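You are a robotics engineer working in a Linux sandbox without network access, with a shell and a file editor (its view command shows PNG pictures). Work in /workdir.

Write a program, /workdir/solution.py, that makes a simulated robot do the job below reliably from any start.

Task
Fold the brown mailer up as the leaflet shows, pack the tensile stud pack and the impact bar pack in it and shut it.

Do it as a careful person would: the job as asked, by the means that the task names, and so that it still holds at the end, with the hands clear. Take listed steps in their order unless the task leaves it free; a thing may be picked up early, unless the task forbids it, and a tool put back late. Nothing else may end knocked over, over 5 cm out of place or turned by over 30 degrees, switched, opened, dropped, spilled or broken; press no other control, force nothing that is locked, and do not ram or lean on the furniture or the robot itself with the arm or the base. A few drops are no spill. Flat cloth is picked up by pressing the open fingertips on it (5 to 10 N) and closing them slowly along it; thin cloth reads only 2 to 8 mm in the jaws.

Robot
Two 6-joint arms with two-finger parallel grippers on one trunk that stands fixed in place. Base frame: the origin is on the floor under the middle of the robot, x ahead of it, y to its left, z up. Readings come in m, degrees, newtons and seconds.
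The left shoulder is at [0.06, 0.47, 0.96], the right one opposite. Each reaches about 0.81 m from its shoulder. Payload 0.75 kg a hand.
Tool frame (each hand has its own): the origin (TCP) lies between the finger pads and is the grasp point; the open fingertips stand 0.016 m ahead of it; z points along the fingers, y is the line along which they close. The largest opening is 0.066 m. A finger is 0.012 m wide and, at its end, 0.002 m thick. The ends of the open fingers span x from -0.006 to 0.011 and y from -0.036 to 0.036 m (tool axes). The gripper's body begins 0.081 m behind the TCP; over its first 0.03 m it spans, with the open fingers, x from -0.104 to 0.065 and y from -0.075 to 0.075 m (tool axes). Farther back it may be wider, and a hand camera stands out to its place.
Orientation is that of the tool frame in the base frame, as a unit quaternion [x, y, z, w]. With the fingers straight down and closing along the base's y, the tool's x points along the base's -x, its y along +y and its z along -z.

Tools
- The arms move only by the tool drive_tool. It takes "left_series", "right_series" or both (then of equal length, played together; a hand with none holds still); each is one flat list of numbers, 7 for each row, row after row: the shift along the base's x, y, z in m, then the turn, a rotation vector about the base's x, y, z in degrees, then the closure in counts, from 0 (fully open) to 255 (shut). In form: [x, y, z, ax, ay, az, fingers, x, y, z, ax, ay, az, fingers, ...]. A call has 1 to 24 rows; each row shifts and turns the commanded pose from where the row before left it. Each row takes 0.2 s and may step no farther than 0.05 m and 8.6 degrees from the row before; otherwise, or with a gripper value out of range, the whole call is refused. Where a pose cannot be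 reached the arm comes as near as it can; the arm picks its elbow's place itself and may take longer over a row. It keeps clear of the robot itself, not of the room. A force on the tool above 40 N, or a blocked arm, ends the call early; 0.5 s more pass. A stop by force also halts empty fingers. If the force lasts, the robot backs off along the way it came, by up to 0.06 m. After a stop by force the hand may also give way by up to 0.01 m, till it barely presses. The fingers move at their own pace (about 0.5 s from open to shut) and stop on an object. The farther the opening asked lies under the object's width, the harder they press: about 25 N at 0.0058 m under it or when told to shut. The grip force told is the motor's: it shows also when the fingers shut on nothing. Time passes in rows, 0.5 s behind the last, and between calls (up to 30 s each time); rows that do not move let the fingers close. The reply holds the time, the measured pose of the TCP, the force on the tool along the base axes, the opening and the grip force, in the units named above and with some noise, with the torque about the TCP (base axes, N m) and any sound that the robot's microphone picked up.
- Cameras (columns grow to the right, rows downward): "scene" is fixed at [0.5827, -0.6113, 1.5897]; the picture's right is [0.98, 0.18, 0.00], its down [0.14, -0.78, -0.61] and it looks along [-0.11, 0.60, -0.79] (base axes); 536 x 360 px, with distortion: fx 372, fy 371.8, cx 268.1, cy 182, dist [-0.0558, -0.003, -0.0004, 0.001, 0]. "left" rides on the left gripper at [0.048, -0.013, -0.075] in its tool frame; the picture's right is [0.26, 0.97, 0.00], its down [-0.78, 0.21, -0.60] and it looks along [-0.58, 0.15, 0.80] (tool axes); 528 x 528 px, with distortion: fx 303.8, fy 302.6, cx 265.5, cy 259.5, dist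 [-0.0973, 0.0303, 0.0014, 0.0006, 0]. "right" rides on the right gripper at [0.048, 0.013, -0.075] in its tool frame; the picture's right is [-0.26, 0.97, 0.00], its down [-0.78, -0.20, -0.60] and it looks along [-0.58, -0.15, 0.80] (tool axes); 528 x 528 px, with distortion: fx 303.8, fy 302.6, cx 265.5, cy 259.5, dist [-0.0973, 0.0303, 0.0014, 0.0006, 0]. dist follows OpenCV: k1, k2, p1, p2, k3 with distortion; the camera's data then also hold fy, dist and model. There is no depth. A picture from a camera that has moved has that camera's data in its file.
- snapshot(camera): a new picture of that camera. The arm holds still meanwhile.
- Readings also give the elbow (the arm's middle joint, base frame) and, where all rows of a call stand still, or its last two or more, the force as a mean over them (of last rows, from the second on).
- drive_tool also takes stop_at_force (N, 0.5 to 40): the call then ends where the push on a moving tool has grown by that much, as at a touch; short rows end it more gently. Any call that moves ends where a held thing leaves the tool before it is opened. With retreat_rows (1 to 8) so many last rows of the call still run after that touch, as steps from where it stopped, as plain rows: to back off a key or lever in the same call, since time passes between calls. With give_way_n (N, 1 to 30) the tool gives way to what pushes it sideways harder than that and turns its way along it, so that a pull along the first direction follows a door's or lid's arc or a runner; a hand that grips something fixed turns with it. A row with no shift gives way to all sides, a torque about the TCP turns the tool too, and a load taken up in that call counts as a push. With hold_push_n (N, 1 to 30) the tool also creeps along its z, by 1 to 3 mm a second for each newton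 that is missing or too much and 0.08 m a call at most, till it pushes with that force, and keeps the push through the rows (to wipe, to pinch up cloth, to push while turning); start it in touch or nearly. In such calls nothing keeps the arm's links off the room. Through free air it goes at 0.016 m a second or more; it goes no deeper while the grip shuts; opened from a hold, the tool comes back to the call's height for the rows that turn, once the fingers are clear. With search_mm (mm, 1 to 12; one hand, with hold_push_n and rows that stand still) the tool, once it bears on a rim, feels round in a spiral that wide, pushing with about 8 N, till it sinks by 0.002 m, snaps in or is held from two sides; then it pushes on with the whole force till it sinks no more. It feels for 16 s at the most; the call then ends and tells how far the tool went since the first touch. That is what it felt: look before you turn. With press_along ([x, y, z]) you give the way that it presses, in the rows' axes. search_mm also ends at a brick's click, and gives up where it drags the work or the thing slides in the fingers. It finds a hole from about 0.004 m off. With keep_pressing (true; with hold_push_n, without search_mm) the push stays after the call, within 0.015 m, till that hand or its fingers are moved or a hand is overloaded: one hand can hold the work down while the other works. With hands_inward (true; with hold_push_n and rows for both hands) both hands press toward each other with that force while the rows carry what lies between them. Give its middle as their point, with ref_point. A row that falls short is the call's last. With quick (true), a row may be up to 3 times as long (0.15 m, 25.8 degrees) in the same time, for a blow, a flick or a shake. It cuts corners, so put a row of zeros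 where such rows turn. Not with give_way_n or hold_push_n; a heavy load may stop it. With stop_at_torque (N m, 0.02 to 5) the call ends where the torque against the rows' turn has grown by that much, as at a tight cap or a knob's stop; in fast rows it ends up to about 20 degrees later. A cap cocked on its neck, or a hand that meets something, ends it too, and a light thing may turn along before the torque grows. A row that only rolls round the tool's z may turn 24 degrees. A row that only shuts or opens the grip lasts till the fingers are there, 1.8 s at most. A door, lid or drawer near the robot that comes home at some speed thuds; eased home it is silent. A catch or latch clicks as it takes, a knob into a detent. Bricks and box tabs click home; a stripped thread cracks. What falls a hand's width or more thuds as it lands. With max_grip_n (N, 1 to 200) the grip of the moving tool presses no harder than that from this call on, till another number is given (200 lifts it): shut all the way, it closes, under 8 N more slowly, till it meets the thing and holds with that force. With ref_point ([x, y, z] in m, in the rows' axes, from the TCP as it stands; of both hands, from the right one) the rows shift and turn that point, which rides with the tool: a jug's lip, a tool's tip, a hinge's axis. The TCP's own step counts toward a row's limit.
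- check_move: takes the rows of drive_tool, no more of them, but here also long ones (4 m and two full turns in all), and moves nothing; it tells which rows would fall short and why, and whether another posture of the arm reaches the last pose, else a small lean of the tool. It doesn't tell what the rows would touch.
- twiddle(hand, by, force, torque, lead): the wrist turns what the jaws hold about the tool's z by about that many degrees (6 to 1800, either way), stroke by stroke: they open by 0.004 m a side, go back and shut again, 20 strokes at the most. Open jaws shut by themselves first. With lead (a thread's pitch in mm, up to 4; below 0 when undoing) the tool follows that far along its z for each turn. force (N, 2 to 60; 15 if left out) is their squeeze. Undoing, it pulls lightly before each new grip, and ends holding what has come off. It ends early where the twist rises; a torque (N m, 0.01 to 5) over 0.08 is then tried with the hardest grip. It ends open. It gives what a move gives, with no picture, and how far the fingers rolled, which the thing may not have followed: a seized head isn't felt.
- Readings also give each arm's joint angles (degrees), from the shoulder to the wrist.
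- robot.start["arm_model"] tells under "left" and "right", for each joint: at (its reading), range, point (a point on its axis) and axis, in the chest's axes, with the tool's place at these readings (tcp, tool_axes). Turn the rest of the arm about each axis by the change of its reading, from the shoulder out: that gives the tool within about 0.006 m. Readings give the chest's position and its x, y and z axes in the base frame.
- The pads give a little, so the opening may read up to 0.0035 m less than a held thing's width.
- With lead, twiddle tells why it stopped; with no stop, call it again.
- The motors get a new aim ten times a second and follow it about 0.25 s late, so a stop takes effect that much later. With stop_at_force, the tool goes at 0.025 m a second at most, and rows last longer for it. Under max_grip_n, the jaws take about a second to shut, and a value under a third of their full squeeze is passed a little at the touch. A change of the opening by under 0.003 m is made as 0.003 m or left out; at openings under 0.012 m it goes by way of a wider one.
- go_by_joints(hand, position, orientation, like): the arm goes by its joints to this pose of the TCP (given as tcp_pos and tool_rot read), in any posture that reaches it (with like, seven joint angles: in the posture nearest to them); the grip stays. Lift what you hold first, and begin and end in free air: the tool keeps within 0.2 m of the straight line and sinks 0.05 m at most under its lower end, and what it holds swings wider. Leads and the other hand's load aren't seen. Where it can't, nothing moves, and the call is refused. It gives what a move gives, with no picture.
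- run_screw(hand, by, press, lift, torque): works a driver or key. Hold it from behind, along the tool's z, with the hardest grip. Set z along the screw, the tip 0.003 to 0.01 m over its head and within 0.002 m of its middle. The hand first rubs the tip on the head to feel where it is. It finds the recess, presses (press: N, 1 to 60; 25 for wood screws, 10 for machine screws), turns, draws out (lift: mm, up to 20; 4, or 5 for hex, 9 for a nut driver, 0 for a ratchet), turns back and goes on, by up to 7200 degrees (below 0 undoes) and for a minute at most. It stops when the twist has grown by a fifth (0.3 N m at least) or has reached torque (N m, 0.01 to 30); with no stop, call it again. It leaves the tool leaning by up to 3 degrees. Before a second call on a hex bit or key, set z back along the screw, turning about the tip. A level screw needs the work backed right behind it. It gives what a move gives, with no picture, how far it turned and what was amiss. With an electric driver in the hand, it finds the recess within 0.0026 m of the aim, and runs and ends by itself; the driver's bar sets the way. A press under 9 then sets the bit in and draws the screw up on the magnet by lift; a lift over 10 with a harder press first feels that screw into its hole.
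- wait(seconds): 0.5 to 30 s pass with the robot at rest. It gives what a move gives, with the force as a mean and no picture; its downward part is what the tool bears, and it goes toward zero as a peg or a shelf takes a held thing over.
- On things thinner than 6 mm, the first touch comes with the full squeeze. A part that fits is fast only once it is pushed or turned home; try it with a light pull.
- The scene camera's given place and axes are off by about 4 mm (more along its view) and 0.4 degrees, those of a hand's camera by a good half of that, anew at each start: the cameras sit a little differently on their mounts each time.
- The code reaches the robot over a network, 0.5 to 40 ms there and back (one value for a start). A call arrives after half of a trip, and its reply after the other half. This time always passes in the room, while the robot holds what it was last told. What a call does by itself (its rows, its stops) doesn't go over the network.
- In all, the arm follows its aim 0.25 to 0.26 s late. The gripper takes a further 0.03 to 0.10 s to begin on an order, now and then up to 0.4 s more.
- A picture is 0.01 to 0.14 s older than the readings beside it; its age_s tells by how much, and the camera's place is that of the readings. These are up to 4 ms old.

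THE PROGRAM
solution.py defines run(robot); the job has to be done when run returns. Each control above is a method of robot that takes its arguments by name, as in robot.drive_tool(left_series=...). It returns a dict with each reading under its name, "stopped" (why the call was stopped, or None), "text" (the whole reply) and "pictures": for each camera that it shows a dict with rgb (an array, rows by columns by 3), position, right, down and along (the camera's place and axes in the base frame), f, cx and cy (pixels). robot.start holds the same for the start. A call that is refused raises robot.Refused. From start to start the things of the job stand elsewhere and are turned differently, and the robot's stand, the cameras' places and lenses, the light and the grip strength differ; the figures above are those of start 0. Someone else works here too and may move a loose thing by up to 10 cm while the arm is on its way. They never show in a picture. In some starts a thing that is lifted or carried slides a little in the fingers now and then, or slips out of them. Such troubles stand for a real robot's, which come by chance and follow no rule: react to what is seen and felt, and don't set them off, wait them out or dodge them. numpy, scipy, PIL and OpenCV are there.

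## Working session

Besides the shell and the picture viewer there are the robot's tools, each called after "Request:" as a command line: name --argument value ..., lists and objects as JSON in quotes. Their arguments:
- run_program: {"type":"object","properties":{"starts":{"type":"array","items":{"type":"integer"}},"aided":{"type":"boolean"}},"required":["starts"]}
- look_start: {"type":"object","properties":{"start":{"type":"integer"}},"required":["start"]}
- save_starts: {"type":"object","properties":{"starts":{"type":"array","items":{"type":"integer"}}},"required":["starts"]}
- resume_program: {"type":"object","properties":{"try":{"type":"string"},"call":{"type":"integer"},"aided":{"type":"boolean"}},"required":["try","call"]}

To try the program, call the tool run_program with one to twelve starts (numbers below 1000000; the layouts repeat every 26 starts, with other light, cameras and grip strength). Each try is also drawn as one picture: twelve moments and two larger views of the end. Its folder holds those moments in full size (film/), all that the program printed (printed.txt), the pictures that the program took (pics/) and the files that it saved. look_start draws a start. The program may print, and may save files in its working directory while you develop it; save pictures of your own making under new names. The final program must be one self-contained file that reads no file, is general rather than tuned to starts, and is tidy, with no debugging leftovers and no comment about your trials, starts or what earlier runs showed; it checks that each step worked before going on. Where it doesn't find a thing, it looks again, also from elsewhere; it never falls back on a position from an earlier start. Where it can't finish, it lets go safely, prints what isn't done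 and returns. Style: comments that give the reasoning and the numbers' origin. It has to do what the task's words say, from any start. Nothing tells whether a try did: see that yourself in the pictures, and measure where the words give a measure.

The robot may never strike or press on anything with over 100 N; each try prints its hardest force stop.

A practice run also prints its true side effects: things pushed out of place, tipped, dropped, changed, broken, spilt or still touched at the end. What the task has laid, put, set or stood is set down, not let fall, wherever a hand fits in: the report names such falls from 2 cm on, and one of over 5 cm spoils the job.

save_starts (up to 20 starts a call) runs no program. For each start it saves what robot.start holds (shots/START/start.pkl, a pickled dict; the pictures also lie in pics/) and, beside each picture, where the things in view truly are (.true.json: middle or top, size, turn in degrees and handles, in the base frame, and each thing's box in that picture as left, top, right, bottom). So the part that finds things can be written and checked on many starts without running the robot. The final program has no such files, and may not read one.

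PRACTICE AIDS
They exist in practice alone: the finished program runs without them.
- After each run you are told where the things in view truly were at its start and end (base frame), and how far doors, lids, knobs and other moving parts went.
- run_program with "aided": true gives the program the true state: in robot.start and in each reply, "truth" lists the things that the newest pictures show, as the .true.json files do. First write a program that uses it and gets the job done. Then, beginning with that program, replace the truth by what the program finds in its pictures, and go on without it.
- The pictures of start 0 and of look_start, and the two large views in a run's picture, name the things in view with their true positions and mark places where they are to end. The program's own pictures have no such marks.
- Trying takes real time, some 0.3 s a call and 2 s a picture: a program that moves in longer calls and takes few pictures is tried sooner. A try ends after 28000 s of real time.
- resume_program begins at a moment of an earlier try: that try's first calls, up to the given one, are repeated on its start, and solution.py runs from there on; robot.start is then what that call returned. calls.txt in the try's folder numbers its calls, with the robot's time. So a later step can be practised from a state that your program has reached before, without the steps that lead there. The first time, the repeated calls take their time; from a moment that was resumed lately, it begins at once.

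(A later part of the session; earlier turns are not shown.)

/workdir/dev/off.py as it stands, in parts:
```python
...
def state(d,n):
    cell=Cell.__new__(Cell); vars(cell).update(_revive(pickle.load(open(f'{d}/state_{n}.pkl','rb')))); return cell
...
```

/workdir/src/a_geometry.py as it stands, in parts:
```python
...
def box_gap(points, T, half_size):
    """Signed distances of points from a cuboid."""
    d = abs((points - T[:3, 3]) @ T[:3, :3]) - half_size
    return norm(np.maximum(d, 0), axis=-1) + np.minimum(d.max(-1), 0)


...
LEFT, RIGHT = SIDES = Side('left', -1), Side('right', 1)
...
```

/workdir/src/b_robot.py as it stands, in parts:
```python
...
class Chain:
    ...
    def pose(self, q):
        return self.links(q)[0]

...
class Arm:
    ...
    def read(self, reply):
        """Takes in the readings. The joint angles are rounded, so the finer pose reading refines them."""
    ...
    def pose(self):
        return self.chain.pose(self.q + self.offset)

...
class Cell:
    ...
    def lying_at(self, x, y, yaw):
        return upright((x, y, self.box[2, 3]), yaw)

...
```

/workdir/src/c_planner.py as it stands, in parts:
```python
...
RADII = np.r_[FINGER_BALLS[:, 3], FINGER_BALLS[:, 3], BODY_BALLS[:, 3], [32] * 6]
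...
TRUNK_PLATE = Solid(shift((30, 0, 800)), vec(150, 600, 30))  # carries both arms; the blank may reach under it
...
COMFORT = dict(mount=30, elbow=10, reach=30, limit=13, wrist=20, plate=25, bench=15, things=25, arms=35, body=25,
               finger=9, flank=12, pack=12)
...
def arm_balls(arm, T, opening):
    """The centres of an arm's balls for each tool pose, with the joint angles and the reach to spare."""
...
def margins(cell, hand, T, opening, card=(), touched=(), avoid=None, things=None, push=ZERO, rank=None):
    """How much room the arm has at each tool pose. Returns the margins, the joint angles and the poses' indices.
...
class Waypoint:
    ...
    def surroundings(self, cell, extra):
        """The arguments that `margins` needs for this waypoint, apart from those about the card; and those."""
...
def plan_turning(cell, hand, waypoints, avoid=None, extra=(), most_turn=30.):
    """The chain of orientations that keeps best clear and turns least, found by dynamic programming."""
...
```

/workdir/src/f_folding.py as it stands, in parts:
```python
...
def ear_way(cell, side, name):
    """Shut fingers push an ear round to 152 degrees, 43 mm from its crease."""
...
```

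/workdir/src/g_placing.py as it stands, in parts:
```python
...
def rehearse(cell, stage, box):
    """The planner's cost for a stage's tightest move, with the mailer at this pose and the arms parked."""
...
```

```bash
cd /workdir && cat src/g_placing.py src/j_job.py
```

```text
# ----------------------------------------------------------------------------------------------------------------------
# Where the mailer lies. The arms reach round it only in some places, so it is moved between the stages of the job.
# ----------------------------------------------------------------------------------------------------------------------

STAGES = ('loosen', 'back', 'front', 'sides', 'close')
# The ranges (lowest, highest, tolerance) of x, y and yaw in which the planner finds room for a stage's moves.
WORKPLACES = dict(on_the_way=((260, 395, 10), (10, 200, 10), (-180, 180, 1)),
                  back=((240, 385, 10), (10, 235, 10), (-66, -8, 3)),
                  front=((335, 390, 8), (10, 210, 12), (-66, -46, 3)),
                  sides=((345, 385, 10), (25, 120, 10), (-94, -85, 2)),
                  close=((365, 385, 12), (35, 62, 10), (-88, -80, 3)))
PLACE_LOW, PLACE_STEP, PLACE_COUNT = vec(235, 5, -98), vec(10, 10, 4), (18, 24, 23)  # the places that are weighed


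def laid(places, *points):
    """Points (x, y) of the box frame, with the mailer at each of these places (rows of x, y, yaw)."""
    x, y = vec(*points)[:, :2].T
    c, s = cos(places[:, 2:]), sin(places[:, 2:])
    return np.stack([places[:, :1] + c * x - s * y, places[:, 1:2] + s * x + c * y, 0 * c * x + BENCH_HEIGHT + 8], -1)


def footprint(angles):
    T = panel_poses(angles)
    points = np.vstack([apply(T[name], fill_points(panel.outline, 18, 999)) for name, panel in PANELS.items()])
    return points[points[:, 2] < 25]


def low_things_gap(cell, places, *points):
    return np.min([box_gap(laid(places, *points), T, half + EZ * 20).min(1) for T, half in cell.low_things()], 0)


def plate_gap(places, ear):
    """By how much an ear misses the trunk's plate while its wall is folded."""
    points = np.vstack([card_points(IDENTITY, {PANELS[ear].parent: angle}, [ear]) for angle in range(30, 150, 6)])
    hull = cv2.convexHull(np.float32(points[points[:, 2] > 27, :2]))[:, 0]  # lower points pass under the plate
    return laid(places, *hull)[..., 0].min(1) - PLATE_EDGE


def place_cost(cell, places, stage):
    """How badly each of these places suits a stage."""
    def on_mat(*points):
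        return apply(inverse(cell.mat), laid(places, *points))[..., :2]

    def beyond(value, tolerance, low=-np.inf, high=np.inf):
        return (outside(value, low, high) / tolerance) ** 2

    if stage == 'loosen':
        # Some spot of the front edge should overhang the mat and be clear of the trunk.
        spots = [(x, -FRONT_END) for x in FRONT_PRY_XS]
        x, y, _ = np.moveaxis(laid(places, *spots), -1, 0)
        cost = np.minimum(beyond(on_mat(*spots)[..., 1], 3, high=-221), 7) + beyond(x - .3 * np.maximum(y, 0), 5, 205)
        return cost.min(1) + np.minimum(place_cost(cell, places, 'back'), 8)
    cost = sum(beyond(value, tolerance, *span) for value, (*span, tolerance) in zip(places.T, WORKPLACES[stage]))
    # The base has to rest on the bench, and on the mat where it is held down.
    cost = (cost + beyond(on_mat((BASE_X, -BASE_Y), (-BASE_X, -BASE_Y))[..., 1].min(1), 15, BENCH_EDGE - 30)
            + beyond(on_mat((60, 0), (-60, 0))[..., 1].min(1), 10, BENCH_EDGE + 20)
            + beyond(abs(on_mat((0, 0))[:, 0]).max(1), 25, high=160))
    if stage == 'back':  # the hand works at the wing's edge, between the leaflet and its own shoulder
        edge = wing_edge().point
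        return (cost + beyond(on_mat(edge)[:, 0, 1], 5, high=118) + beyond(plate_gap(places, LEFT.back_ear), 10, -8)
                + beyond(norm(laid(places, edge)[:, 0, :2] - SHOULDER['left'][:2], axis=1), 10, 240))
    # The lid leans back towards the leaflet.
    cost = cost + beyond(on_mat((-137, 140), (137, 140))[..., 1].max(1), 10, high=215 if stage == 'front' else 170)
    if stage == 'front':
        cost = (cost + beyond(places @ (1, 1, 3), 15, 0, 344) + beyond(plate_gap(places, LEFT.front_ear), 2, 8)
                + beyond(low_things_gap(cell, places, (80, -135)), 8, 25))
    if stage == 'sides':  # an edge right at the mat's rim is hard to pry
        at_rim = abs(abs(on_mat((SIDE_END, 0), (-SIDE_END, 0))).max(2) - 193) < 11
        cost = cost + 1.5 * at_rim.sum(1) + beyond(low_things_gap(cell, places, (235, 0)), 10, 30)
    return cost


def choose_place(cell, stages, shunned):
    """The way to where the mailer should lie for the first of these stages, and for the later ones if that costs
    little: no pose if it can stay, else one or two. `shunned` holds (pose, cost) of places found wanting."""
    here, outline = place_of(cell.box), footprint(cell.angles)
    places = PLACE_LOW + PLACE_STEP * np.indices(PLACE_COUNT).reshape(3, -1).T
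    gaps = np.concatenate([low_things_gap(cell, some, *outline) for some in np.array_split(places, 20)])
    gap_here = low_things_gap(cell, here[None], *outline)[0]

    def apart(a, b):
        return norm((a - b) * (1, 1, 2.5), axis=-1)

    def cost_of(rows):
        now, *later = [place_cost(cell, rows, stage) for stage in stages]
        return (now + sum(np.minimum(cost, 3) * .6 for cost in later)
                + sum(c * np.exp(-(apart(rows, place_of(T)) / 30) ** 2) for T, c in shunned))

    def passes(a, b):
        """Whether the straight way keeps off the board and the packs."""
        way = np.moveaxis((a + (b - a) * np.linspace(.1, 1, 10)[:, None, None] - PLACE_LOW) / PLACE_STEP, -1, 0)
        least = ndimage.map_coordinates(gaps.reshape(PLACE_COUNT), way, order=1, mode='nearest').min(0)
        return least >= min(gap_here - 1.5, 10)

    cost = cost_of(places) + (outside(gaps, 20) / 8) ** 2 + BLOCKED * (gaps < 5) + 2 + apart(places, here) / 150
    staying = cost_of(here[None])[0] + (outside(gap_here, 12) / 8) ** 2 * (cell.angles['back'] > 60)
    stopovers = places[passes(here, places) & (place_cost(cell, places, 'on_the_way') < 2)]
    for i in np.argsort(cost)[:300]:
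        if cost[i] >= staying:
            break
        if passes(here, places[i][None])[0]:
            return [cell.lying_at(*places[i])]
        via = stopovers[passes(stopovers, places[i])]
        if len(via):
            return [cell.lying_at(*via[(apart(via, here) + apart(via, places[i])).argmin()]), cell.lying_at(*places[i])]
    return []


def rehearse(cell, stage, box):
    """The planner's cost for a stage's tightest move, with the mailer at this pose and the arms parked."""
    ahead = copy.copy(cell)
    ahead.box, ahead.arms = box, {hand: copy.copy(arm) for hand, arm in cell.arms.items()}
    for hand, arm in ahead.arms.items():
        arm.q_goal = arm.chain.posture(PARK[hand]) - arm.offset
    if stage == 'loosen':
        return plan_front_pry(ahead).cost
    if stage == 'front':
        return plan_front_sweep(ahead).cost * .8  # the sum of two hands' costs
    ways = []
    if stage == 'back':
        ways = [('left', heave_way(6, 0)), ('left', back_way(38, 0))]
    if stage == 'sides':
        ways = [(side.hand, ear_way(ahead, side, name)) for side in SIDES for name in open_ears(ahead, side)]
    return max((plan_turning(ahead, hand, way, avoid=()).cost for hand, way in ways), default=0)


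def slide_blank(cell, target):
    """Both hands press on the flat blank and slide it: card on the mat has a friction of 0.35, fingers on card more."""
    start, press, hands = cell.box, 13, [Hand(cell, name) for name in HANDS]
    steps = int(norm(apply(target - start, (EX * 128, -EX * 128)), axis=1).max() / 25) + 1
    boxes = [between(start, target, share) for share in np.linspace(0, 1, steps + 1)]
    routes, avoid = [], ()
    for hand, side in zip(hands, SIDES):
        spots = [(side.sign * x, y, abs(x - 128) / 30 + abs(y) / 40) for x in (30, 70, 128, 185) for y in (-30, 0, 30)]
        way = [hold_way(spots, force=press, box=box)[k]
               for box, k in ((start, 0), (start, 2), (boxes[steps // 2], 2), (target, 2), (target, 0))]
        routes.append(hand.plan(way, rigid=True, avoid=avoid))
        avoid = hand.room_for(routes[-1][:2])
    spots, seats, drags = [route[1].point for route in routes], [], np.zeros((2, 3))
    for hand, route, spot in zip(hands, routes, spots):
        hand.arrive(route[:1])
        if not seats:
            glance(cell, hand.other.name)
        touch_down(hand, spot, press)
        seats.append(inverse(start) @ hand.pose_at((*spot[:2], hand.point[2])))
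    for before, after in zip(boxes, boxes[1:]):
        goals = {}
        for hand, spot, seat, drag in zip(hands, spots, seats, drags):
            way = apply(after - before, spot) @ start[:3, :3]
            force = .35 * press * way / max(norm(way), 4) + drag - EZ * press
            goals[hand.name] = [Goal(between(before, after, .15) @ seat, force), Goal(after @ seat, force)]
        cell.move(goals, speed=40)
        drags = np.clip(drags + [.5 * (hand.force - hand.arm.push @ start[:3, :3]) * LEVEL for hand in hands], -2, 2)
    for arm in cell.arms.values():
        arm.q_goal = arm.q
    cell.move({hand: [Goal(arm.goal, -EZ * press), Goal(arm.goal, ZERO), Goal(arm.goal @ shift(-EZ * 15)),
                      Goal(arm.goal @ shift(-EZ * 70))] for hand, arm in cell.arms.items()}, speed=80, free=True)
    cell.box = target
    look(cell, slack=30)


def tow_way(cell, target):
    """The mailer is taken by its front wall once that stands, else by its lid, and moved just clear of the mat."""
    states = [({}, shift(EZ * rise) @ between(cell.box, target, share))
              for share, rise in ((0, 0), (0, 2.5), (.33, 2.5), (.67, 2.5), (1, 2.5), (1, 0))]
    away = [(back, ZERO) for back in (0, 35, 70)]
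    if cell.angles['front'] > 65:
        grasps = [((x, -99), (sin(g), cos(g)), (g / 30) ** 2 + abs(x) / 60)
                  for x in (-55, -28, 28, 55) for g in range(-50, 51, 10)]
        return pinch_way(cell, 'front', grasps, states, away)
    grasps = [((sign * 60, 226), (-sign * sin(g), -cos(g)), (g / 40) ** 2)
              for sign in (-1, 1) for g in range(-20, 81, 10)]
    return pinch_way(cell, 'lid', grasps, states, away, (100, 60), touch=('tuck',) + WINGS)


def tow_mailer(cell, target):
    """Moves the mailer with either hand, all the way or as far as one grasp allows."""
    options = []
    for share in (1, .66, .4):
        for name in HANDS:
            goal = between(cell.box, target, share)
            route = plan_rigid(cell, name, tow_way(cell, goal), avoid=())
            options.append((route.cost + 40 * (1 - share), Hand(cell, name), route, goal))
        if min(option[0] for option in options) < 25:
            break
    cost, hand, route, goal = min(options, key=lambda option: option[0])
    need(cost < 1.5 * BLOCKED, 'there is no room to take hold of the mailer')
    hand.other.park()
    close_in(hand, route, hand.name)
    hand.follow(route[3:9], 70, turn=20, free=True, hold=1)
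    cell.box = goal
    hand.release()
    hand.follow(route[10:], 80, free=True)
    look(cell, slack=20)


def close_in(hand, route, watcher):
    """Takes hold of a panel along the first stations of a pinch_way."""
    hand.arrive(route[:2])
    glance(hand.cell, watcher)
    hand.follow(route[2:3], 80, free=True)
    hand.settle()
    hand.pinch()


def position(cell, stage):
    if stage == 'close' and cell.angles['lid'] > 25:  # the lid already covers the wall to take hold of
        return
    shunned, moves = [], 0
    while moves < 5:
        way = choose_place(cell, STAGES[STAGES.index(stage):], shunned)
        target = way[-1] if way else cell.box
        if len(shunned) < 7 and not any(np.allclose(target, T) for T, _ in shunned):
            cost = rehearse(cell, stage, target)
            if cost > 70:
                shunned.append((target, min(cost - 50, 200) / 6))
                continue
        if not way:
            return
        (tow_mailer if cell.angles['back'] > 60 else slide_blank)(cell, way[0])
        moves += 1


# ----------------------------------------------------------------------------------------------------------------------
# The job
# ----------------------------------------------------------------------------------------------------------------------

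# A step names what it does, how to see that it is done, the stage that the mailer is positioned for first, and the
# creases that may have changed if it goes wrong. A step that only eases later ones isn't needed.
Step = namedtuple('Step', 'task action done stage creases needed', defaults=(None, (), True))


def steps_of(cell):
    def beyond(angle, *names):
        return min(cell.angles[name] for name in names) > angle

    def walls_held():  # ears that are folded in keep their walls up
        return any(beyond(40, ear) for ear in EARS)

    def room_made():
        return folding_room(cell.board) > 0 or distance(cell.board, cell.board_home) > 22

    steps = [Step('make room', make_room, room_made, needed=False)]
    steps += [Step(f'bring the {pack.name} within reach', partial(fetch, pack=pack), partial(getattr, pack, 'handy'),
                   needed=False) for pack in sorted(cell.packs, key=lambda pack: norm(pack.centre - SHOULDER['right']))]
    steps += [Step('loosen the front wall', loosen_front, partial(beyond, 7, 'front'), 'loosen', ('front',)),
              Step('raise the back wall', raise_back, lambda: beyond(70, 'back') or walls_held(), 'back',
                   ('back', 'lid')),
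              Step('raise the front wall', raise_front, lambda: beyond(72, 'front') or walls_held(), 'front',
                   ('front',))]
    steps += [Step(f'fold the {side.hand} ears in', partial(fold_ears, side=side),
                   lambda side=side: not open_ears(cell, side), 'sides', side.ears) for side in (RIGHT, LEFT)]
    steps += [Step(f'roll the {side.hand} wall in', partial(latch_side, side=side),
                   lambda side=side: side.hand in cell.latched, 'sides', side.walls) for side in (RIGHT, LEFT)]
    steps += [Step(f'pack the {pack.name}', partial(fetch, pack=pack), partial(getattr, pack, 'packed'), 'close')
              for pack in cell.packs]
    return steps + [
        Step('fold the wings in', fold_wings, lambda: beyond(25, 'lid') and beyond(70, *WINGS), 'close',
             ('lid',) + WINGS),
        Step('lower the lid', lower_lid, partial(beyond, 42, 'lid'), None, ('lid',), needed=False),
        Step('tuck the flap in', tuck_in, partial(beyond, 80, 'tuck'), None, ('lid', 'tuck')),
        Step('shut the lid', press_lid_home, lambda: cell.lid_pressed and beyond(177 - cell.angles['back'], 'lid'),
             None, ('lid',))]


def let_go(cell):
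    """Takes the push off both hands, opens what they pinch, and draws them back; upward if nothing else works."""
    def free(hand, way):
        arm = hand.arm
        arm.q_goal, arm.push = arm.q, ZERO
        attempt(cell.drive, {hand.name: [arm.row()]})
        if arm.pinching:
            hand.release(min(OPEN, arm.opening + 12))
        hand.leave(way)

    cell.holder, stuck = None, [Hand(cell, name) for name in HANDS]
    for way in (None, None, EZ * 60):
        stuck = [hand for hand in stuck if not attempt(free, hand, way)]


def recover(cell, creases):
    """After a setback, finds out what has become of the mailer and of the creases that were being worked on."""
    let_go(cell)
    options = dict(ranges={name: (cell.angles[name] - 40, cell.angles[name] + 40, 3) for name in creases})
    for side in SIDES:
        if creases == side.walls and cell.angles[side.outer] > 80:
            options = dict(either=(side.rolled, side.sprung))
    need(any(attempt(look, cell, slack=18, **options) for _ in range(3)), 'the hands cannot get clear to look')


def carry_out(cell, step):
    cell.ease, cell.wariness, trouble = 1., 0, 'the card does not stay'
    for _ in range(4 if step.needed else 2):
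        if step.done():
            return
        creases = ()
        try:
            if step.stage:
                position(cell, step.stage)
            creases = step.creases
            step.action(cell)
        except (Setback, cell.robot.Refused) as setback:
            trouble = setback
            recover(cell, creases)
    need(step.done() or not step.needed, trouble)


def take_stock(cell):
    survey(cell)
    cell.packs = the_packs()
    for pack in cell.packs:
        pack.pose = cell.board
        see_pack(cell, pack)
    cell.board_home = cell.board
    look(cell)


def run(robot):
    cell, steps = Cell(robot), None
    try:
        take_stock(cell)
        steps = steps_of(cell)
        while steps:
            carry_out(cell, steps[0])
            steps.pop(0)
    except Exception as error:  # whatever has gone wrong, the hands mustn't be left on the work
        undone = 'the whole job' if steps is None else '; '.join(step.task for step in steps if step.needed)
        print(f'Stopped: {error}. Not done: {undone}.')
        with suppress(robot.Refused):
            let_go(cell)
        return
    if not attempt(restore_board, cell):
        let_go(cell)
    print('The mailer is folded, packed and shut.')
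```

```bash
cd /workdir && grep -h "meet the robot" runs/1[01][0-9]_*/log.txt | grep FAILED | sed 's/^FAILED [0-9]* //; s/:[0-9]*//g' | sort | uniq -c | sort -rn; grep -l "meet the robot" runs/1[01][0-9]_*/log.txt; sed -n 365,420p runs/113_start186/log.txt | cut -c1-250
```

```text
      2 a row fell short the arm would meet the robot's body ['action', 'tuck_in', 'arrive', 'travel', 'drive', 'after_shortfall']
      2 a row fell short the arm would meet the robot's body ['action', 'fold_ears', 'arrive', 'settle', 'drive', 'after_shortfall']
      1 a row fell short the arm would meet the robot's body ['action', 'fold_ears', 'arrive', 'follow', 'move', 'move', 'drive', 'after_shortfall']
runs/107_start100/log.txt
runs/107_start96/log.txt
runs/107_start99/log.txt
runs/109_start134/log.txt
runs/109_start141/log.txt
runs/111_start162/log.txt
runs/111_start165/log.txt
runs/112_start166/log.txt
runs/113_start182/log.txt
runs/113_start186/log.txt
runs/113_start188/log.txt
    share track 0.89 659 [365.2  32.6 -85.9]
    share track 0.9 841 [365.1  32.6 -85.9]
  look 455 box [365.1  32.6 -85.9] front=75 back=70 lid=-15 lfe=-6 lbe=-13 rfe=92 rbe=88
DONE fold the right ears in
MARK fold the left ears in call 455 t 922
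===== fold the left ears in call 455 t 922
456 travel:1038<arrive:1055<hold_along:1733 r [113.1 -47.6 166. ] e[ 77.6 -38.1  94.8] F[ -73.7   14.3 -262.6] w0
457 travel:1038<arrive:1055<hold_along:1733 r [ 31.1 -15.6  69.2] e[-4.4 -6.1 -2. ] F[ 6.2 -2.6  5.7] w0
458 arrive:1057<hold_along:1733<hold_down:1745 r [31.3 -3.8 30.1] e[-1.   0.2 -1.7] F[ 3.6 -2.6  4.1] w0
459 settle:1049<arrive:1058<hold_along:1733 r [30.5 -2.9 33.5] e[-1.8  1.1  1.8] F[ 3.3 -2.5  2.7] w0
460 settle:1049<arrive:1058<hold_along:1733 r [31.5 -4.  32.6] e[-0.8  0.   0.8] F[ 0.9 -0.6  1.3] w0
    share fitted 0.91 413 [364.5  32.9 -85.9]
463 touch_down:1725<hold_along:1735<hold_down:1745 r [30.6 -1.   6.9] e[ 0.6 -1.  -1.2] F[ 3.  -2.2  4.2] w0
464 settle:1049<touch_down:1726<hold_along:1735 r [30.9 -0.6  6.6] e[ 0.9 -0.6 -1.5] F[ 3.1 -2.4  4.6] w0
465 settle:1049<touch_down:1726<hold_along:1735 r [30.8 -0.7  6.6] e[ 0.8 -0.7 -1.5] F[ 2.6 -2.   4.1] w0
466 settle:1049<touch_down:1726<hold_along:1735 r [31.  -0.8  6.6] e[ 1.  -0.8 -1.5] F[ 2.1 -1.7  3.7] w0
467 touch_down:1727<hold_along:1735<hold_down:1745 r [30.7 -0.6  2.6] e[ 0.7 -0.6  0.5] F[ 0.3 -0.2  0.8] w0
468 touch_down:1728<hold_along:1735<hold_down:1745 r [30.6 -0.8  1.8] e[ 0.6 -0.8 -0.3] F[  0.3  -0.2 -11.3] w0
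469 travel:1038<arrive:1055<fold_ears:2154 l [-175.7  101.9  137.9] e[-13.4 -13.2  81.4] F[ 32.   35.6 -41.6] w0
470 travel:1038<arrive:1055<fold_ears:2154 l [-163.1  115.9   56.3] e[-0.7  0.8 -0.3] F[ 0.9  0.2 -2. ] w0
471 arrive:1057<fold_ears:2154<action:3554 l [-131.8   97.5    7.7] e[-0.3 -1.2  0.1] F[ 0.5  0.8 -0.6] w0 r [30.6 -0.8  1.9] e[ 0.6 -0.8 -0.2] F[ -0.4   0.4 -11.8] w0
472 settle:1049<arrive:1058<fold_ears:2154 l [-131.6   99.8    6.8] e[-0.   1.1 -0.8] F[-0.3 -0.3  1.2] w0
473 settle:1049<arrive:1058<fold_ears:2154 l [-132.1   98.1    8.2] e[-0.6 -0.5  0.6] F[ 1.   1.  -1.4] w0
474 fold_ears:2155<action:3554 l [-86.4  30.3  38.5] e[ 1.2 -0.3 -0.6] F[ 1.1  0.5 -1.1] w0 r [30.5 -0.6  1.8] e[ 0.5 -0.6 -0.3] F[ -1.5   0.2 -11.8] w0
475 trace:1020<fold_ears:2156<action:3554 l [-71.2  36.9  38.8] e[1.9 1.4 1.5] F[-1.1 -0.5  0.1] w0 r [30.5 -0.8  1.8] e[ 0.5 -0.8 -0.3] F[ -1.4  -0.  -11.7] w0
476 trace:1020<fold_ears:2156<action:3554 l [-63.   45.3  33.3] e[-1.7  0.2 -0.5] F[ 3.3  2.6 -3.4] w0 r [30.6 -0.7  1.8] e[ 0.6 -0.7 -0.3] F[  0.    0.5 -11.9] w0
477 trace:1020<fold_ears:2156<action:3554 l [-59.9  50.7  31.6] e[-1.2  2.3 -0.9] F[ 4.4  2.9 -2.5] w0 r [30.4 -0.8  1.8] e[ 0.4 -0.8 -0.3] F[ -2.4  -0.7 -12.3] w0
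479 fold_ears:2159<action:3554 l [-119.3   37.7   33. ] e[-0.8  2.4 -0.4] F[ 0.1 -1.  -1.8] w0 r [30.3 -0.7  1.8] e[ 0.3 -0.7 -0.3] F[ -2.1   1.7 -14.3] w0
480 leave:1065<fold_ears:2160<action:3554 l [-181.1   37.6   65.7] e[-0.2  2.2  0.5] F[ 0.8 -0.1 -2. ] w0 r [30.4 -0.7  1.9] e[ 0.4 -0.7 -0.2] F[ -2.4   1.9 -14.6] w0
481 travel:1038<go_to_lookout:1461<look:1504 l [-175.8   27.4  241.7] e[ 0.2 -0.2  0.9] F[-2.4 -2.1  1.9] w66
    share track 0.93 217 [364.9  33.2 -86.1]
    share track 0.93 443 [364.9  33.3 -86.1]
  look 484 box [364.9  33.3 -86.1] front=75 back=66 lid=-14 lfe=-6 lbe=93 rfe=92 rbe=89
485 travel:1038<arrive:1055<fold_ears:2154 l [-174.   -97.3   60.8] e[14.9 -5.3 21. ] F[26.3 25.5  8. ] w0
486 travel:1038<arrive:1055<fold_ears:2154 l [-188.4  -91.2   38.9] e[ 0.5  0.9 -0.9] F[-0.5 -0.6 -1.7] w0
487 arrive:1057<fold_ears:2154<action:3554 l [-132.4  -91.5   15.6] e[3.  0.7 3.1] F[ 3.2  1.9 -4.6] w0 r [30.8 -0.3  1.9] e[ 0.1 -0.6 -0.2] F[ -3.    2.4 -15.4] w0
  !! 488 None left hand out of reach, approached as far as the arm can: row 1 (row 1: the arm would meet the robot's body; short by 0.011 m and 1.0 degrees)
488 settle:1049<arrive:1058<fold_ears:2154 l [-132.8  -90.1   15.2] e[2.6 2.1 2.7] F[-3.2 -1.1  2.9] w0
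FAILED 488 a row fell short: the arm would meet the robot's body ['action:3554', 'fold_ears:2154', 'arrive:1058', 'settle:1049', 'drive:595', 'after_shortfall:642']
  !! 489 None left hand out of reach, approached as far as the arm can: row 1 (row 1: the arm would meet the robot's body; short by 0.007 m and 1.0 degrees)
489 free:3435<let_go:3442<let_go:3551 l [-132.8  -90.1   15.2] e[0. 0. 0.] F[0. 0. 0.] w0
  !! 490 None left hand out of reach, approached as far as the arm can: row 1 (row 1: the arm would meet the robot's body; short by 0.007 m and 1.0 degrees)
490 leave:1065<free:3438<let_go:3442 l [-132.7  -90.1   15.3] e[ 55.8  11.4 -40.7] F[-206.3  -70.6  162.1] w0
491 free:3435<let_go:3442<let_go:3551 r [29.3  0.7  2.3] e[-1.4  1.   0.4] F[-0.  0. -1.] w0
492 leave:1065<free:3438<let_go:3442 r [ 36.3 -10.8  72.5] e[ 0.5 -1.2  1.3] F[ 0.1  0.1 -0. ] w0
493 free:3435<let_go:3442<let_go:3551 l [-133.1  -90.2   15.9] e[-0.5 -0.1  0.6] F[ 2.4  0.8 -3.5] w0
  !! 494 None left hand out of reach, approached as far as the arm can: row 2 (row 2: the arm would meet the robot's body; short by 0.011 m and 0.0 degrees)
494 leave:1065<free:3438<let_go:3442 l [-135.8  -90.3   17.7] e[ 52.6  11.2 -38.3] F[-193.1  -66.3  148.8] w0
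495 free:3435<let_go:3442<let_go:3551 l [-135.5  -90.    18.8] e[0.3 0.4 1.1] F[ 1.3  0.3 -3.6] w0
  !! 496 None left hand out of reach, approached as far as the arm can: row 3 (row 3: the arm would meet the robot's body; short by 0.008 m and 0.0 degrees)
496 leave:1065<free:3438<let_go:3442 l [-135.   -89.8   40.8] e[  0.9   0.5 -36.9] F[-37.1 -21.7  -9.1] w0
498 travel:1038<go_to_lookout:1461<look:1504 l [-151.7  -30.6  154.3] e[ 0.7 -0.4  0.6] F[-0.9  0.1  1.4] w66
499 travel:1038<go_to_lookout:1461<look:1504 r [140.8 -34.4 258.9] e[-0.8  1.7  3.5] F[-4.8  3.9 -3.4] w66
    share track 0.84 711 [365.8  33.5 -86. ]
    share track 0.87 769 [365.8  33.6 -86. ]
  look 503 box [365.8  33.6 -86. ] front=74 back=67 lid=-15 lfe=-5 lbe=95 rfe=92 rbe=89
```

```bash
cd /workdir && cat > /tmp/a1.py <<'E'
exec(open('/workdir/dev/off.py').read())
np.set_printoptions(suppress=True,precision=1,linewidth=200)
cell=state('runs/113_start186',455)
cell.box=cell.lying_at(364.9,33.3,-86.1); cell.angles.update({'front':75,'back':66,'lid':-14,LEFT.front_ear:-6,LEFT.back_ear:93})
def show(cell,route,hand):
    arm=cell.arms[hand]
    for s in route:
        near,card=s.waypoint.surroundings(cell,())
        m,q,_=margins(cell,hand,s.pose[None],avoid=(),**near,**card)
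        c=arm_balls(arm,s.pose[None],s.opening)[0][0]
        g=box_gap(c,*TRUNK_PLATE)-RADII
        print(s.point,'z',s.pose[:3,2].round(2).tolist(),'x',s.pose[:3,0].round(2).tolist(),q[0].round(),{k:round(float(v[0])) for k,v in m.items() if v[0]<COMFORT[k]},'ball',g.argmin(),c[g.argmin()])
route=plan_turning(cell,'left',ear_way(cell,LEFT,LEFT.front_ear),avoid=())
print(route.cost); show(cell,route,'left')
print('tow')
cell.angles.update({'front':74,'back':67,'lid':-15})
for w in (0,6,12,18,24,30):
    cell.wariness=w
    print(w,rehearse(cell,'sides',cell.box))
E
OMP_NUM_THREADS=1 python /tmp/a1.py; grep -B6 -A12 "^FAILED 409" runs/113_start182/log.txt | cut -c1-220;  grep -B8 -A6 "^FAILED.*body" runs/112_start166/log.txt | cut -c1-220; grep -B8 -A6 "^FAILED 747" runs/113_start188/log.txt | cut -c1-220
```

```text
25.898116919159225
[-188.8  -92.1   39.7] z [0.06, -0.89, -0.45] x [-0.73, 0.27, -0.63] [  19.   32.  150.  114.   63. -137.] {'plate': 18} ball 16 [222.9 309.9 796.1]
[-157.6  -92.1   23.9] z [0.06, -0.89, -0.45] x [-0.73, 0.27, -0.63] [  27.   36.  146.  122.   64. -137.] {'plate': 19, 'bench': 15} ball 12 [221.  254.9 850.7]
[-135.4  -92.3   12.5] z [0.21, -0.78, -0.59] x [-0.83, 0.18, -0.53] [  41.   32.  147.  146.   53. -131.] {'plate': 3, 'finger': 3} ball 16 [208.  242.4 785.5]
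[-138.3  -68.3   18.9] z [0.21, -0.78, -0.59] x [-0.66, 0.33, -0.67] [  37.   30.  144.  140.   50. -142.] {'flank': 8} ball 12 [228.2 216.6 849.8]
[-136.2  -53.7   22.8] z [0.21, -0.78, -0.59] x [-0.66, 0.33, -0.67] [  35.   30.  142.  136.   48. -140.] {'flank': 11} ball 12 [242.9 215.4 853.7]
[-128.5  -40.5   27. ] z [0.21, -0.78, -0.59] x [-0.66, 0.33, -0.67] [  35.   29.  139.  133.   45. -136.] {} ball 12 [256.6 208.7 857.8]
[-116.7  -31.3   31.5] z [0.21, -0.78, -0.59] x [-0.66, 0.33, -0.67] [  35.   29.  136.  132.   43. -133.] {} ball 12 [266.6 197.6 862.4]
[-102.1  -26.7   34.8] z [0.21, -0.78, -0.59] x [-0.66, 0.33, -0.67] [  37.   29.  134.  132.   41. -131.] {} ball 12 [272.1 183.3 865.7]
[-86.2 -27.4  36. ] z [0.21, -0.78, -0.59] x [-0.66, 0.33, -0.67] [  39.   29.  132.  133.   40. -130.] {} ball 12 [272.5 167.4 866.9]
[-72.4 -32.7  34.6] z [0.06, -0.81, -0.59] x [-0.73, 0.37, -0.57] [  37.   32.  125.  114.   41. -110.] {} ball 16 [290.4 194.3 806. ]
[-62.  -41.1  32.4] z [-0.09, -0.89, -0.45] x [-0.79, 0.35, -0.51] [  34.   39.  120.  106.   55. -103.] {} ball 16 [294.3 189.8 793.9]
[-59.4 -44.2  31.5] z [-0.09, -0.89, -0.45] x [-0.79, 0.35, -0.51] [  35.   39.  120.  107.   55. -103.] {} ball 16 [291.3 187.  793.1]
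tow
0 25.827945403362204
6 36.54214090393801
12 44.259690789371305
18 54.58942184071007
24 77.88296652553338
30 87.60359688433303
  look 405 box [364.7  43.5 -86.2] front=77 back=69 lid=-22 lfe=-8 lbe=91 rfe=87 rbe=89
406 travel:1038<arrive:1055<fold_ears:2154 l [-179.   -96.7   52.1] e[ 8.7 -2.8 12.1] F[13.6 15.1  2.6] w0
407 travel:1038<arrive:1055<fold_ears:2154 l [-186.2  -93.3   41.4] e[1.4 0.6 1.3] F[-2.5 -0.2  1.2] w0
408 arrive:1057<fold_ears:2154<action:3554 l [-132.4  -92.6   13.1] e[1.8 1.5 0.4] F[ 4.5  2.  -3.5] w0 r [30.1  0.2  2.2] e[-0.2  0.4  0.1] F[ 1.4 -1.1 -9.7] w0
  !! 409 None left hand out of reach, approached as far as the arm can: row 1 (row 1: the arm would meet the robot's body; short by 0.003 m and 0.0 degrees)
409 settle:1049<arrive:1058<fold_ears:2154 l [-132.5  -91.7   13.1] e[1.7 2.4 0.4] F[ 1.6  0.6 -0.1] w0
FAILED 409 a row fell short: the arm would meet the robot's body ['action:3554', 'fold_ears:2154', 'arrive:1058', 'settle:1049', 'drive:595', 'after_shortfall:642']
410 free:3435<let_go:3442<let_go:3551 l [-132.4  -91.8   13.2] e[ 0.1 -0.1  0. ] F[-0.3 -0.1 -0.1] w0
  !! 411 None left hand out of reach, approached as far as the arm can: row 2 (row 2: the arm would meet the robot's body; short by 0.011 m and 0.0 degrees)
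411 leave:1065<free:3438<let_go:3442 l [-137.   -91.7   15.2] e[ 51.2  11.1 -38.9] F[-193.5  -66.2  151.3] w0
412 free:3435<let_go:3442<let_go:3551 r [30.1  0.2  2.2] e[-0.   0.   0.1] F[-0.1  0.  -0.1] w0
413 leave:1065<free:3438<let_go:3442 r [38.2 -9.6 71.5] e[ 2.2 -0.5  0.2] F[-0.9  0.4  0.2] w0
414 free:3435<let_go:3442<let_go:3551 l [-138.5  -88.9   17. ] e[-1.4  2.9  1.6] F[ 10.1   2.6 -11.2] w0
  !! 415 None left hand out of reach, approached as far as the arm can: row 2 (row 2: the arm would meet the robot's body; short by 0.005 m and 0.0 degrees)
415 leave:1065<free:3438<let_go:3442 l [-146.5  -90.8   21. ] e[ 46.2  12.1 -35.3] F[-180.1  -64.3  134.9] w0
416 free:3435<let_go:3442<let_go:3551 l [-148.1  -87.7   23.1] e[-1.6  3.   2. ] F[ 11.3   3.1 -11.9] w0
417 leave:1065<free:3438<let_go:3442 l [-145.8  -89.    80.4] e[ 0.8  1.8 -0.6] F[ 13.5   5.3 -15.7] w0
419 travel:1038<go_to_lookout:1461<look:1504 l [-147.   -31.6  152.9] e[ 0.8 -1.  -0.6] F[-3.9 -1.8  2.7] w66
420 travel:1038<go_to_lookout:1461<look:1504 r [147.1 -33.3 256.6] e[ 0.3  0.5 -1.4] F[ 4.7 -4.6  3.7] w66
    share track 0.81 214 [364.9  52.2 -86.2]
    share track 0.94 495 [365.   52.2 -86.1]
  look 589 box [365.   52.2 -86.1] front=76 back=67 lid=-14 lfe=-8 lbe=88 rfe=90 rbe=89
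      TRUE [363.  54.] -86.0 tilt 0 front wall=76 right front ear=90 back wall=68 lid=-16 left back ear=91 left front ear=-8 right back ear=88
590 travel:1038<arrive:1055<fold_ears:2142 l [-178.6  -95.9   52. ] e[ 9.4 -2.7 11.9] F[ 7.6 14.   4.5] w0
591 travel:1038<arrive:1055<fold_ears:2142 l [-186.9  -93.5   40.6] e[ 1.2 -0.3  0.5] F[-4.7 -1.3  1.8] w0
  !! 592 None left hand out of reach, approached as far as the arm can: row 6 (row 6: the arm would meet the robot's body; short by 0.009 m and 5.0 degrees)
592 arrive:1057<fold_ears:2142<action:3542 l [-143.4  -93.    17.8] e[-8.8  0.5  5. ] F[100.2  31.9 -98.4] w0 r [30.5  0.1  1.7] e[ 0.6 -0.1 -0.4] F[ 1.9 -1.6 -8.4] w0
FAILED 592 a row fell short: the arm would meet the robot's body ['action:3542', 'fold_ears:2142', 'arrive:1057', 'follow:1012', 'move:1005', 'move:666', 'drive:595', 'after_shortfall:642']
593 free:3423<let_go:3430<let_go:3539 l [-143.8  -97.    19.8] e[-0.4 -4.1  2. ] F[ 16.3   6.7 -14.5] w0
  !! 594 None left hand out of reach, approached as far as the arm can: row 3 (row 3: the arm would meet the robot's body; short by 0.003 m and 0.0 degrees)
594 leave:1065<free:3426<let_go:3430 l [-165.8  -95.1   31.8] e[ 36.4   4.8 -23.4] F[-123.1  -33.    71.2] w0
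595 free:3423<let_go:3430<let_go:3539 r [30.4 -0.   1.7] e[-0.1 -0.1 -0. ] F[ 0.5 -0.3  0.5] w0
596 leave:1065<free:3426<let_go:3430 r [ 36.7 -10.1  71.3] e[ 0.4 -1.   0.5] F[ 1.5 -1.   2.2] w0
597 free:3423<let_go:3430<let_go:3539 l [-169.   -97.1   34.2] e[-2.8 -1.5  2.2] F[ 23.4   7.5 -19.2] w0
740 arrive:1057<tuck_in:3338<action:3554 l [-5.9 85.3 38.8] e[-0.9  0.4 -1.2] F[-0.  -0.2  0.7] w0
741 settle:1049<arrive:1058<tuck_in:3338 l [-3.9 86.  42.8] e[1.1 1.1 2.8] F[ 0.6  0.4 -1.7] w0
742 settle:1049<arrive:1058<tuck_in:3338 l [-6.5 84.4 39.2] e[-1.5 -0.5 -0.8] F[-0.1 -0.2  1.2] w0
743 settle:1049<arrive:1058<tuck_in:3338 l [-5.1 84.3 40.6] e[-0.1 -0.6  0.6] F[ 0.7  0.6 -0.9] w0
    share fitted 0.94 340 [367.3  57.1 -84.3]
746 tuck_in:3340<action:3554 l [-4.4 72.  41.6] e[0.6 1.6 1.6] F[-1.2 -1.1  0.8] w0
  !! 747 None right hand out of reach, approached as far as the arm can: row 13 (row 13: the arm would meet the robot's body; short by 0.007 m and 4.0 degrees)
747 travel:1038<arrive:1055<tuck_in:3343 r [ 265.3 -212.6   97.9] e[ 137.3 -142.8  -73.7] F[  148.4   -49.2 -1326.4] w22
FAILED 747 a row fell short: the arm would meet the robot's body ['action:3554', 'tuck_in:3343', 'arrive:1055', 'travel:1038', 'drive:595', 'after_shortfall:642']
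748 free:3435<let_go:3442<let_go:3551 l [-4.5 71.8 42. ] e[-0.  -0.   0.1] F[0.1 0.1 0.2] w0
749 leave:1065<free:3438<let_go:3442 l [-48.   92.6  91. ] e[ 1.4 -0.2 -0.4] F[-1.6 -0.7  2. ] w0
750 free:3435<let_go:3442<let_go:3551 r [ 268.4 -211.7   96.2] e[ 3.6  0.8 -1.8] F[-2.9 -0.1  0.9] w22
751 leave:1065<free:3438<let_go:3442 r [ 262.3 -225.7  167.5] e[0.6 0.5 0.9] F[-1.8  0.6 -2. ] w22
752 travel:1038<go_to_lookout:1461<look:1504 l [-167.3   -4.7  219.7] e[15.7 24.9 -4.4] F[-8.5 -0.9  8.4] w66
753 travel:1038<go_to_lookout:1461<look:1504 l [-183.5  -25.7  225.8] e[-0.5  3.8  1.7] F[ 2.8  0.6 -2.4] w66
```

```bash
cd /workdir && grep -n "move \|see \|=====\|FAILED\|push_along" runs/113_start181/log.txt | cut -c1-220 | head -70
```

```text
68:  see ten [ 575. -132.  756.] 136 in box [328.  43.  15.] mat [ 353. -147.   16.] board [608. -98. 136.] None
70:  see imp [641. -63. 757.] 136 in box [305. 136.  15.] mat [352. -52.  16.] board [608. -98. 136.] None
79:===== bring the tensile stud pack within reach call 156 t 320
82:  see ten [ 575. -132.  756.] 136 in box [328.  43.  15.] mat [ 353. -148.   16.] board [608. -98. 136.] None
84:  see imp [641. -62. 757.] 136 in box [304. 136.  15.] mat [351. -52.  16.] board [607. -98. 136.] None
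85:move aside ten 41 [ 650. -260.  747.] 0
108:  see ten [ 669. -257.  746.] -180 in box [484.  55.   5.] mat [ 507. -171.    6.] board [607. -98. 136.] None
109:move aside ten 1 [ 635. -275.  747.] 0
134:  see ten [ 636. -276.  747.] -180 in box [482.  17.   5.] mat [ 497. -208.    6.] board [607. -98. 136.] None
135:move in ten 29 [373.  51. 752.] -85
138:===== bring the impact bar pack within reach call 213 t 389
141:  see imp [643. -62. 756.] 136 in box [305. 138.  15.] mat [352. -50.  16.] board [610. -97. 137.] None
143:  see ten [ 636. -276.  747.] 180 in box [482.  17.   5.] mat [ 497. -208.    6.] board [610. -97. 137.] None
144:move nudge imp 189 [ 621. -117.  756.] -179
145:221 travel:1038<arrive:1055<push_along:2911 r [291.9 155.7  72.6] e[ 16.5 -17.   -4.8] F[-6.5 54.5 -6.3] w0
146:222 travel:1038<arrive:1055<push_along:2911 r [273.7 170.9  76.4] e[-1.8 -1.9 -1. ] F[-0.   2.5 -2.6] w0
147:223 arrive:1057<push_along:2911<fetch:3155 r [274.7 174.1  37.3] e[-0.  -1.6 -1.1] F[ 0.2 -2.9 -2.2] w0
148:224 settle:1049<arrive:1058<push_along:2911 r [274.5 174.3  36. ] e[-0.2 -1.3 -2.4] F[-0.2  2.  -3. ] w0
149:225 settle:1049<arrive:1058<push_along:2911 r [274.5 175.3  37.3] e[-0.2 -0.3 -1.1] F[-0.6  5.6 -3.7] w0
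150:FAILED 225 the right arm cannot reach there ['action:3554', 'fetch:3155', 'push_along:2913', 'follow:1012', 'move:1005', 'move:660', 'row_to_pose:460', 'need:37']
160:===== bring the impact bar pack within reach call 236 t 422
163:  see imp [643. -62. 756.] 136 in box [305. 137.  15.] mat [352. -50.  16.] board [609. -97. 137.] None
165:  see ten [ 636. -276.  746.] -180 in box [482.  17.   5.] mat [ 497. -208.    6.] board [609. -97. 137.] None
166:move nudge imp 189 [ 622. -117.  756.] -179
167:244 travel:1038<arrive:1055<push_along:2911 r [312.6 147.   75.2] e[ 36.8 -25.3  -2.2] F[-7.7 46.  -3.1] w0
168:245 travel:1038<arrive:1055<push_along:2911 r [273.9 171.9  75.3] e[-1.9 -0.4 -2.2] F[ 0.5 -1.8  1.7] w0
169:246 arrive:1057<push_along:2911<fetch:3155 r [276.6 175.7  36.9] e[ 1.5  0.5 -1.5] F[-0.2 -0.6 -0.7] w0
170:247 settle:1049<arrive:1058<push_along:2911 r [276.7 175.1  40. ] e[ 1.6 -0.1  1.6] F[-0.1 -1.1  0.3] w0
171:248 settle:1049<arrive:1058<push_along:2911 r [275.2 175.1  39.4] e[ 0.  -0.1  1. ] F[ 0.1 -1.4 -0.8] w0
172:FAILED 248 the right arm cannot reach there ['action:3554', 'fetch:3155', 'push_along:2913', 'follow:1012', 'move:1005', 'move:660', 'row_to_pose:460', 'need:37']
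205:===== loosen the front wall call 281 t 498
237:===== raise the back wall call 312 t 545
317:===== raise the front wall call 392 t 690
383:===== fold the right ears in call 462 t 878
424:===== fold the left ears in call 504 t 988
465:===== roll the right wall in call 546 t 1108
550:===== roll the left wall in call 630 t 1244
609:===== pack the tensile stud pack call 687 t 1345
615:  see ten [ 636. -276.  747.] 180 in box [344. 227.   5.] mat [ 497. -207.    6.] board [611. -99. 136.] None
617:  see imp [642. -62. 757.] 136 in box [132. 248.  15.] mat [352. -50.  16.] board [609. -98. 136.] None
618:move in ten 24 [381.  52. 752.] -86
642:  see ten [381.  51. 751.] -86 in box [ 1. -5. 10.] mat [  86. -152.   11.] board [609. -98. 136.] None
651:  see ten [422.  55. 751.] -85 in box [-1. 37. 10.] mat [ 113. -121.   11.] board [609. -98. 136.] None
655:===== pack the impact bar pack call 736 t 1420
661:  see imp [643. -62. 757.] 137 in box [132. 248.  15.] mat [352. -50.  16.] board [610. -97. 136.] None
662:move nudge imp 194 [ 622. -117.  757.] -178
663:744 travel:1038<arrive:1055<push_along:2911 r [102.2 259.7  73.8] e[13.2 -5.4 -3.7] F[-36.8  53.8 -36. ] w0
664:745 travel:1038<arrive:1055<push_along:2911 r [ 89.6 265.6  78.1] e[0.5 0.5 0.7] F[ 5.5 -8.4  2.2] w0
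665:746 arrive:1057<push_along:2911<fetch:3155 r [ 87.6 266.8  37.7] e[ 0.6 -0.5 -0.8] F[  7.3 -10.8   4.3] w0
666:FAILED 746 the right arm cannot reach there ['action:3554', 'fetch:3155', 'push_along:2913', 'follow:1012', 'move:1005', 'move:660', 'row_to_pose:460', 'need:37']
676:===== pack the impact bar pack call 756 t 1454
683:  see imp [643. -62. 757.] 136 in box [131. 248.  15.] mat [352. -50.  16.] board [610. -98. 136.] None
684:move nudge imp 192 [ 621. -117.  757.] -179
685:765 travel:1038<arrive:1055<push_along:2911 r [ 88.1 265.6  79.4] e[-0.9  0.5  1.8] F[ 5.5 -8.   1.7] w0
686:766 arrive:1057<push_along:2911<fetch:3155 r [ 87.2 267.6  36.6] e[ 0.2  0.2 -1.9] F[-0.3  0.4  2.8] w0
687:767 settle:1049<arrive:1058<push_along:2911 r [ 85.9 267.1  39.9] e[-1.1 -0.3  1.4] F[-0.3  0.6 -2. ] w0
688:768 settle:1049<arrive:1058<push_along:2911 r [ 87.2 267.6  38. ] e[ 0.2  0.2 -0.5] F[ 1.8 -2.8  1.6] w0
689:FAILED 768 the right arm cannot reach there ['action:3554', 'fetch:3155', 'push_along:2913', 'follow:1012', 'move:1005', 'move:660', 'row_to_pose:460', 'need:37']
699:===== pack the impact bar pack call 778 t 1492
706:  see imp [643. -62. 757.] 136 in box [132. 248.  15.] mat [352. -50.  16.] board [609. -98. 136.] None
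707:move nudge imp 193 [ 621. -117.  757.] -179
708:787 travel:1038<arrive:1055<push_along:2911 r [ 89.9 264.6  76.6] e[ 0.7 -0.6 -0.9] F[ 1.4 -2.1  1.1] w0
709:788 arrive:1057<push_along:2911<fetch:3155 r [ 87.2 267.4  38.5] e[ 0.1 -0.  -0. ] F[ 3.2 -4.7  2.9] w0
710:FAILED 788 the right arm cannot reach there ['action:3554', 'fetch:3155', 'push_along:2913', 'follow:1012', 'move:1005', 'move:660', 'row_to_pose:460', 'need:37']
720:===== pack the impact bar pack call 798 t 1526
727:  see imp [643. -62. 757.] 136 in box [131. 248.  15.] mat [352. -50.  16.] board [609. -98. 136.] None
728:move nudge imp 192 [ 621. -117.  757.] -179
729:807 travel:1038<arrive:1055<push_along:2911 r [ 87.8 265.1  78.8] e[-0.9  0.2  1.3] F[ 3.8 -5.5  1.3] w0
730:808 arrive:1057<push_along:2911<fetch:3155 r [ 87.3 265.7  36.7] e[ 0.6 -1.4 -1.8] F[-0.6  0.9 -1.7] w0
731:809 settle:1049<arrive:1058<push_along:2911 r [ 88.  266.9  37. ] e[ 1.3 -0.2 -1.5] F[ 1.8 -2.9  2.1] w0
```

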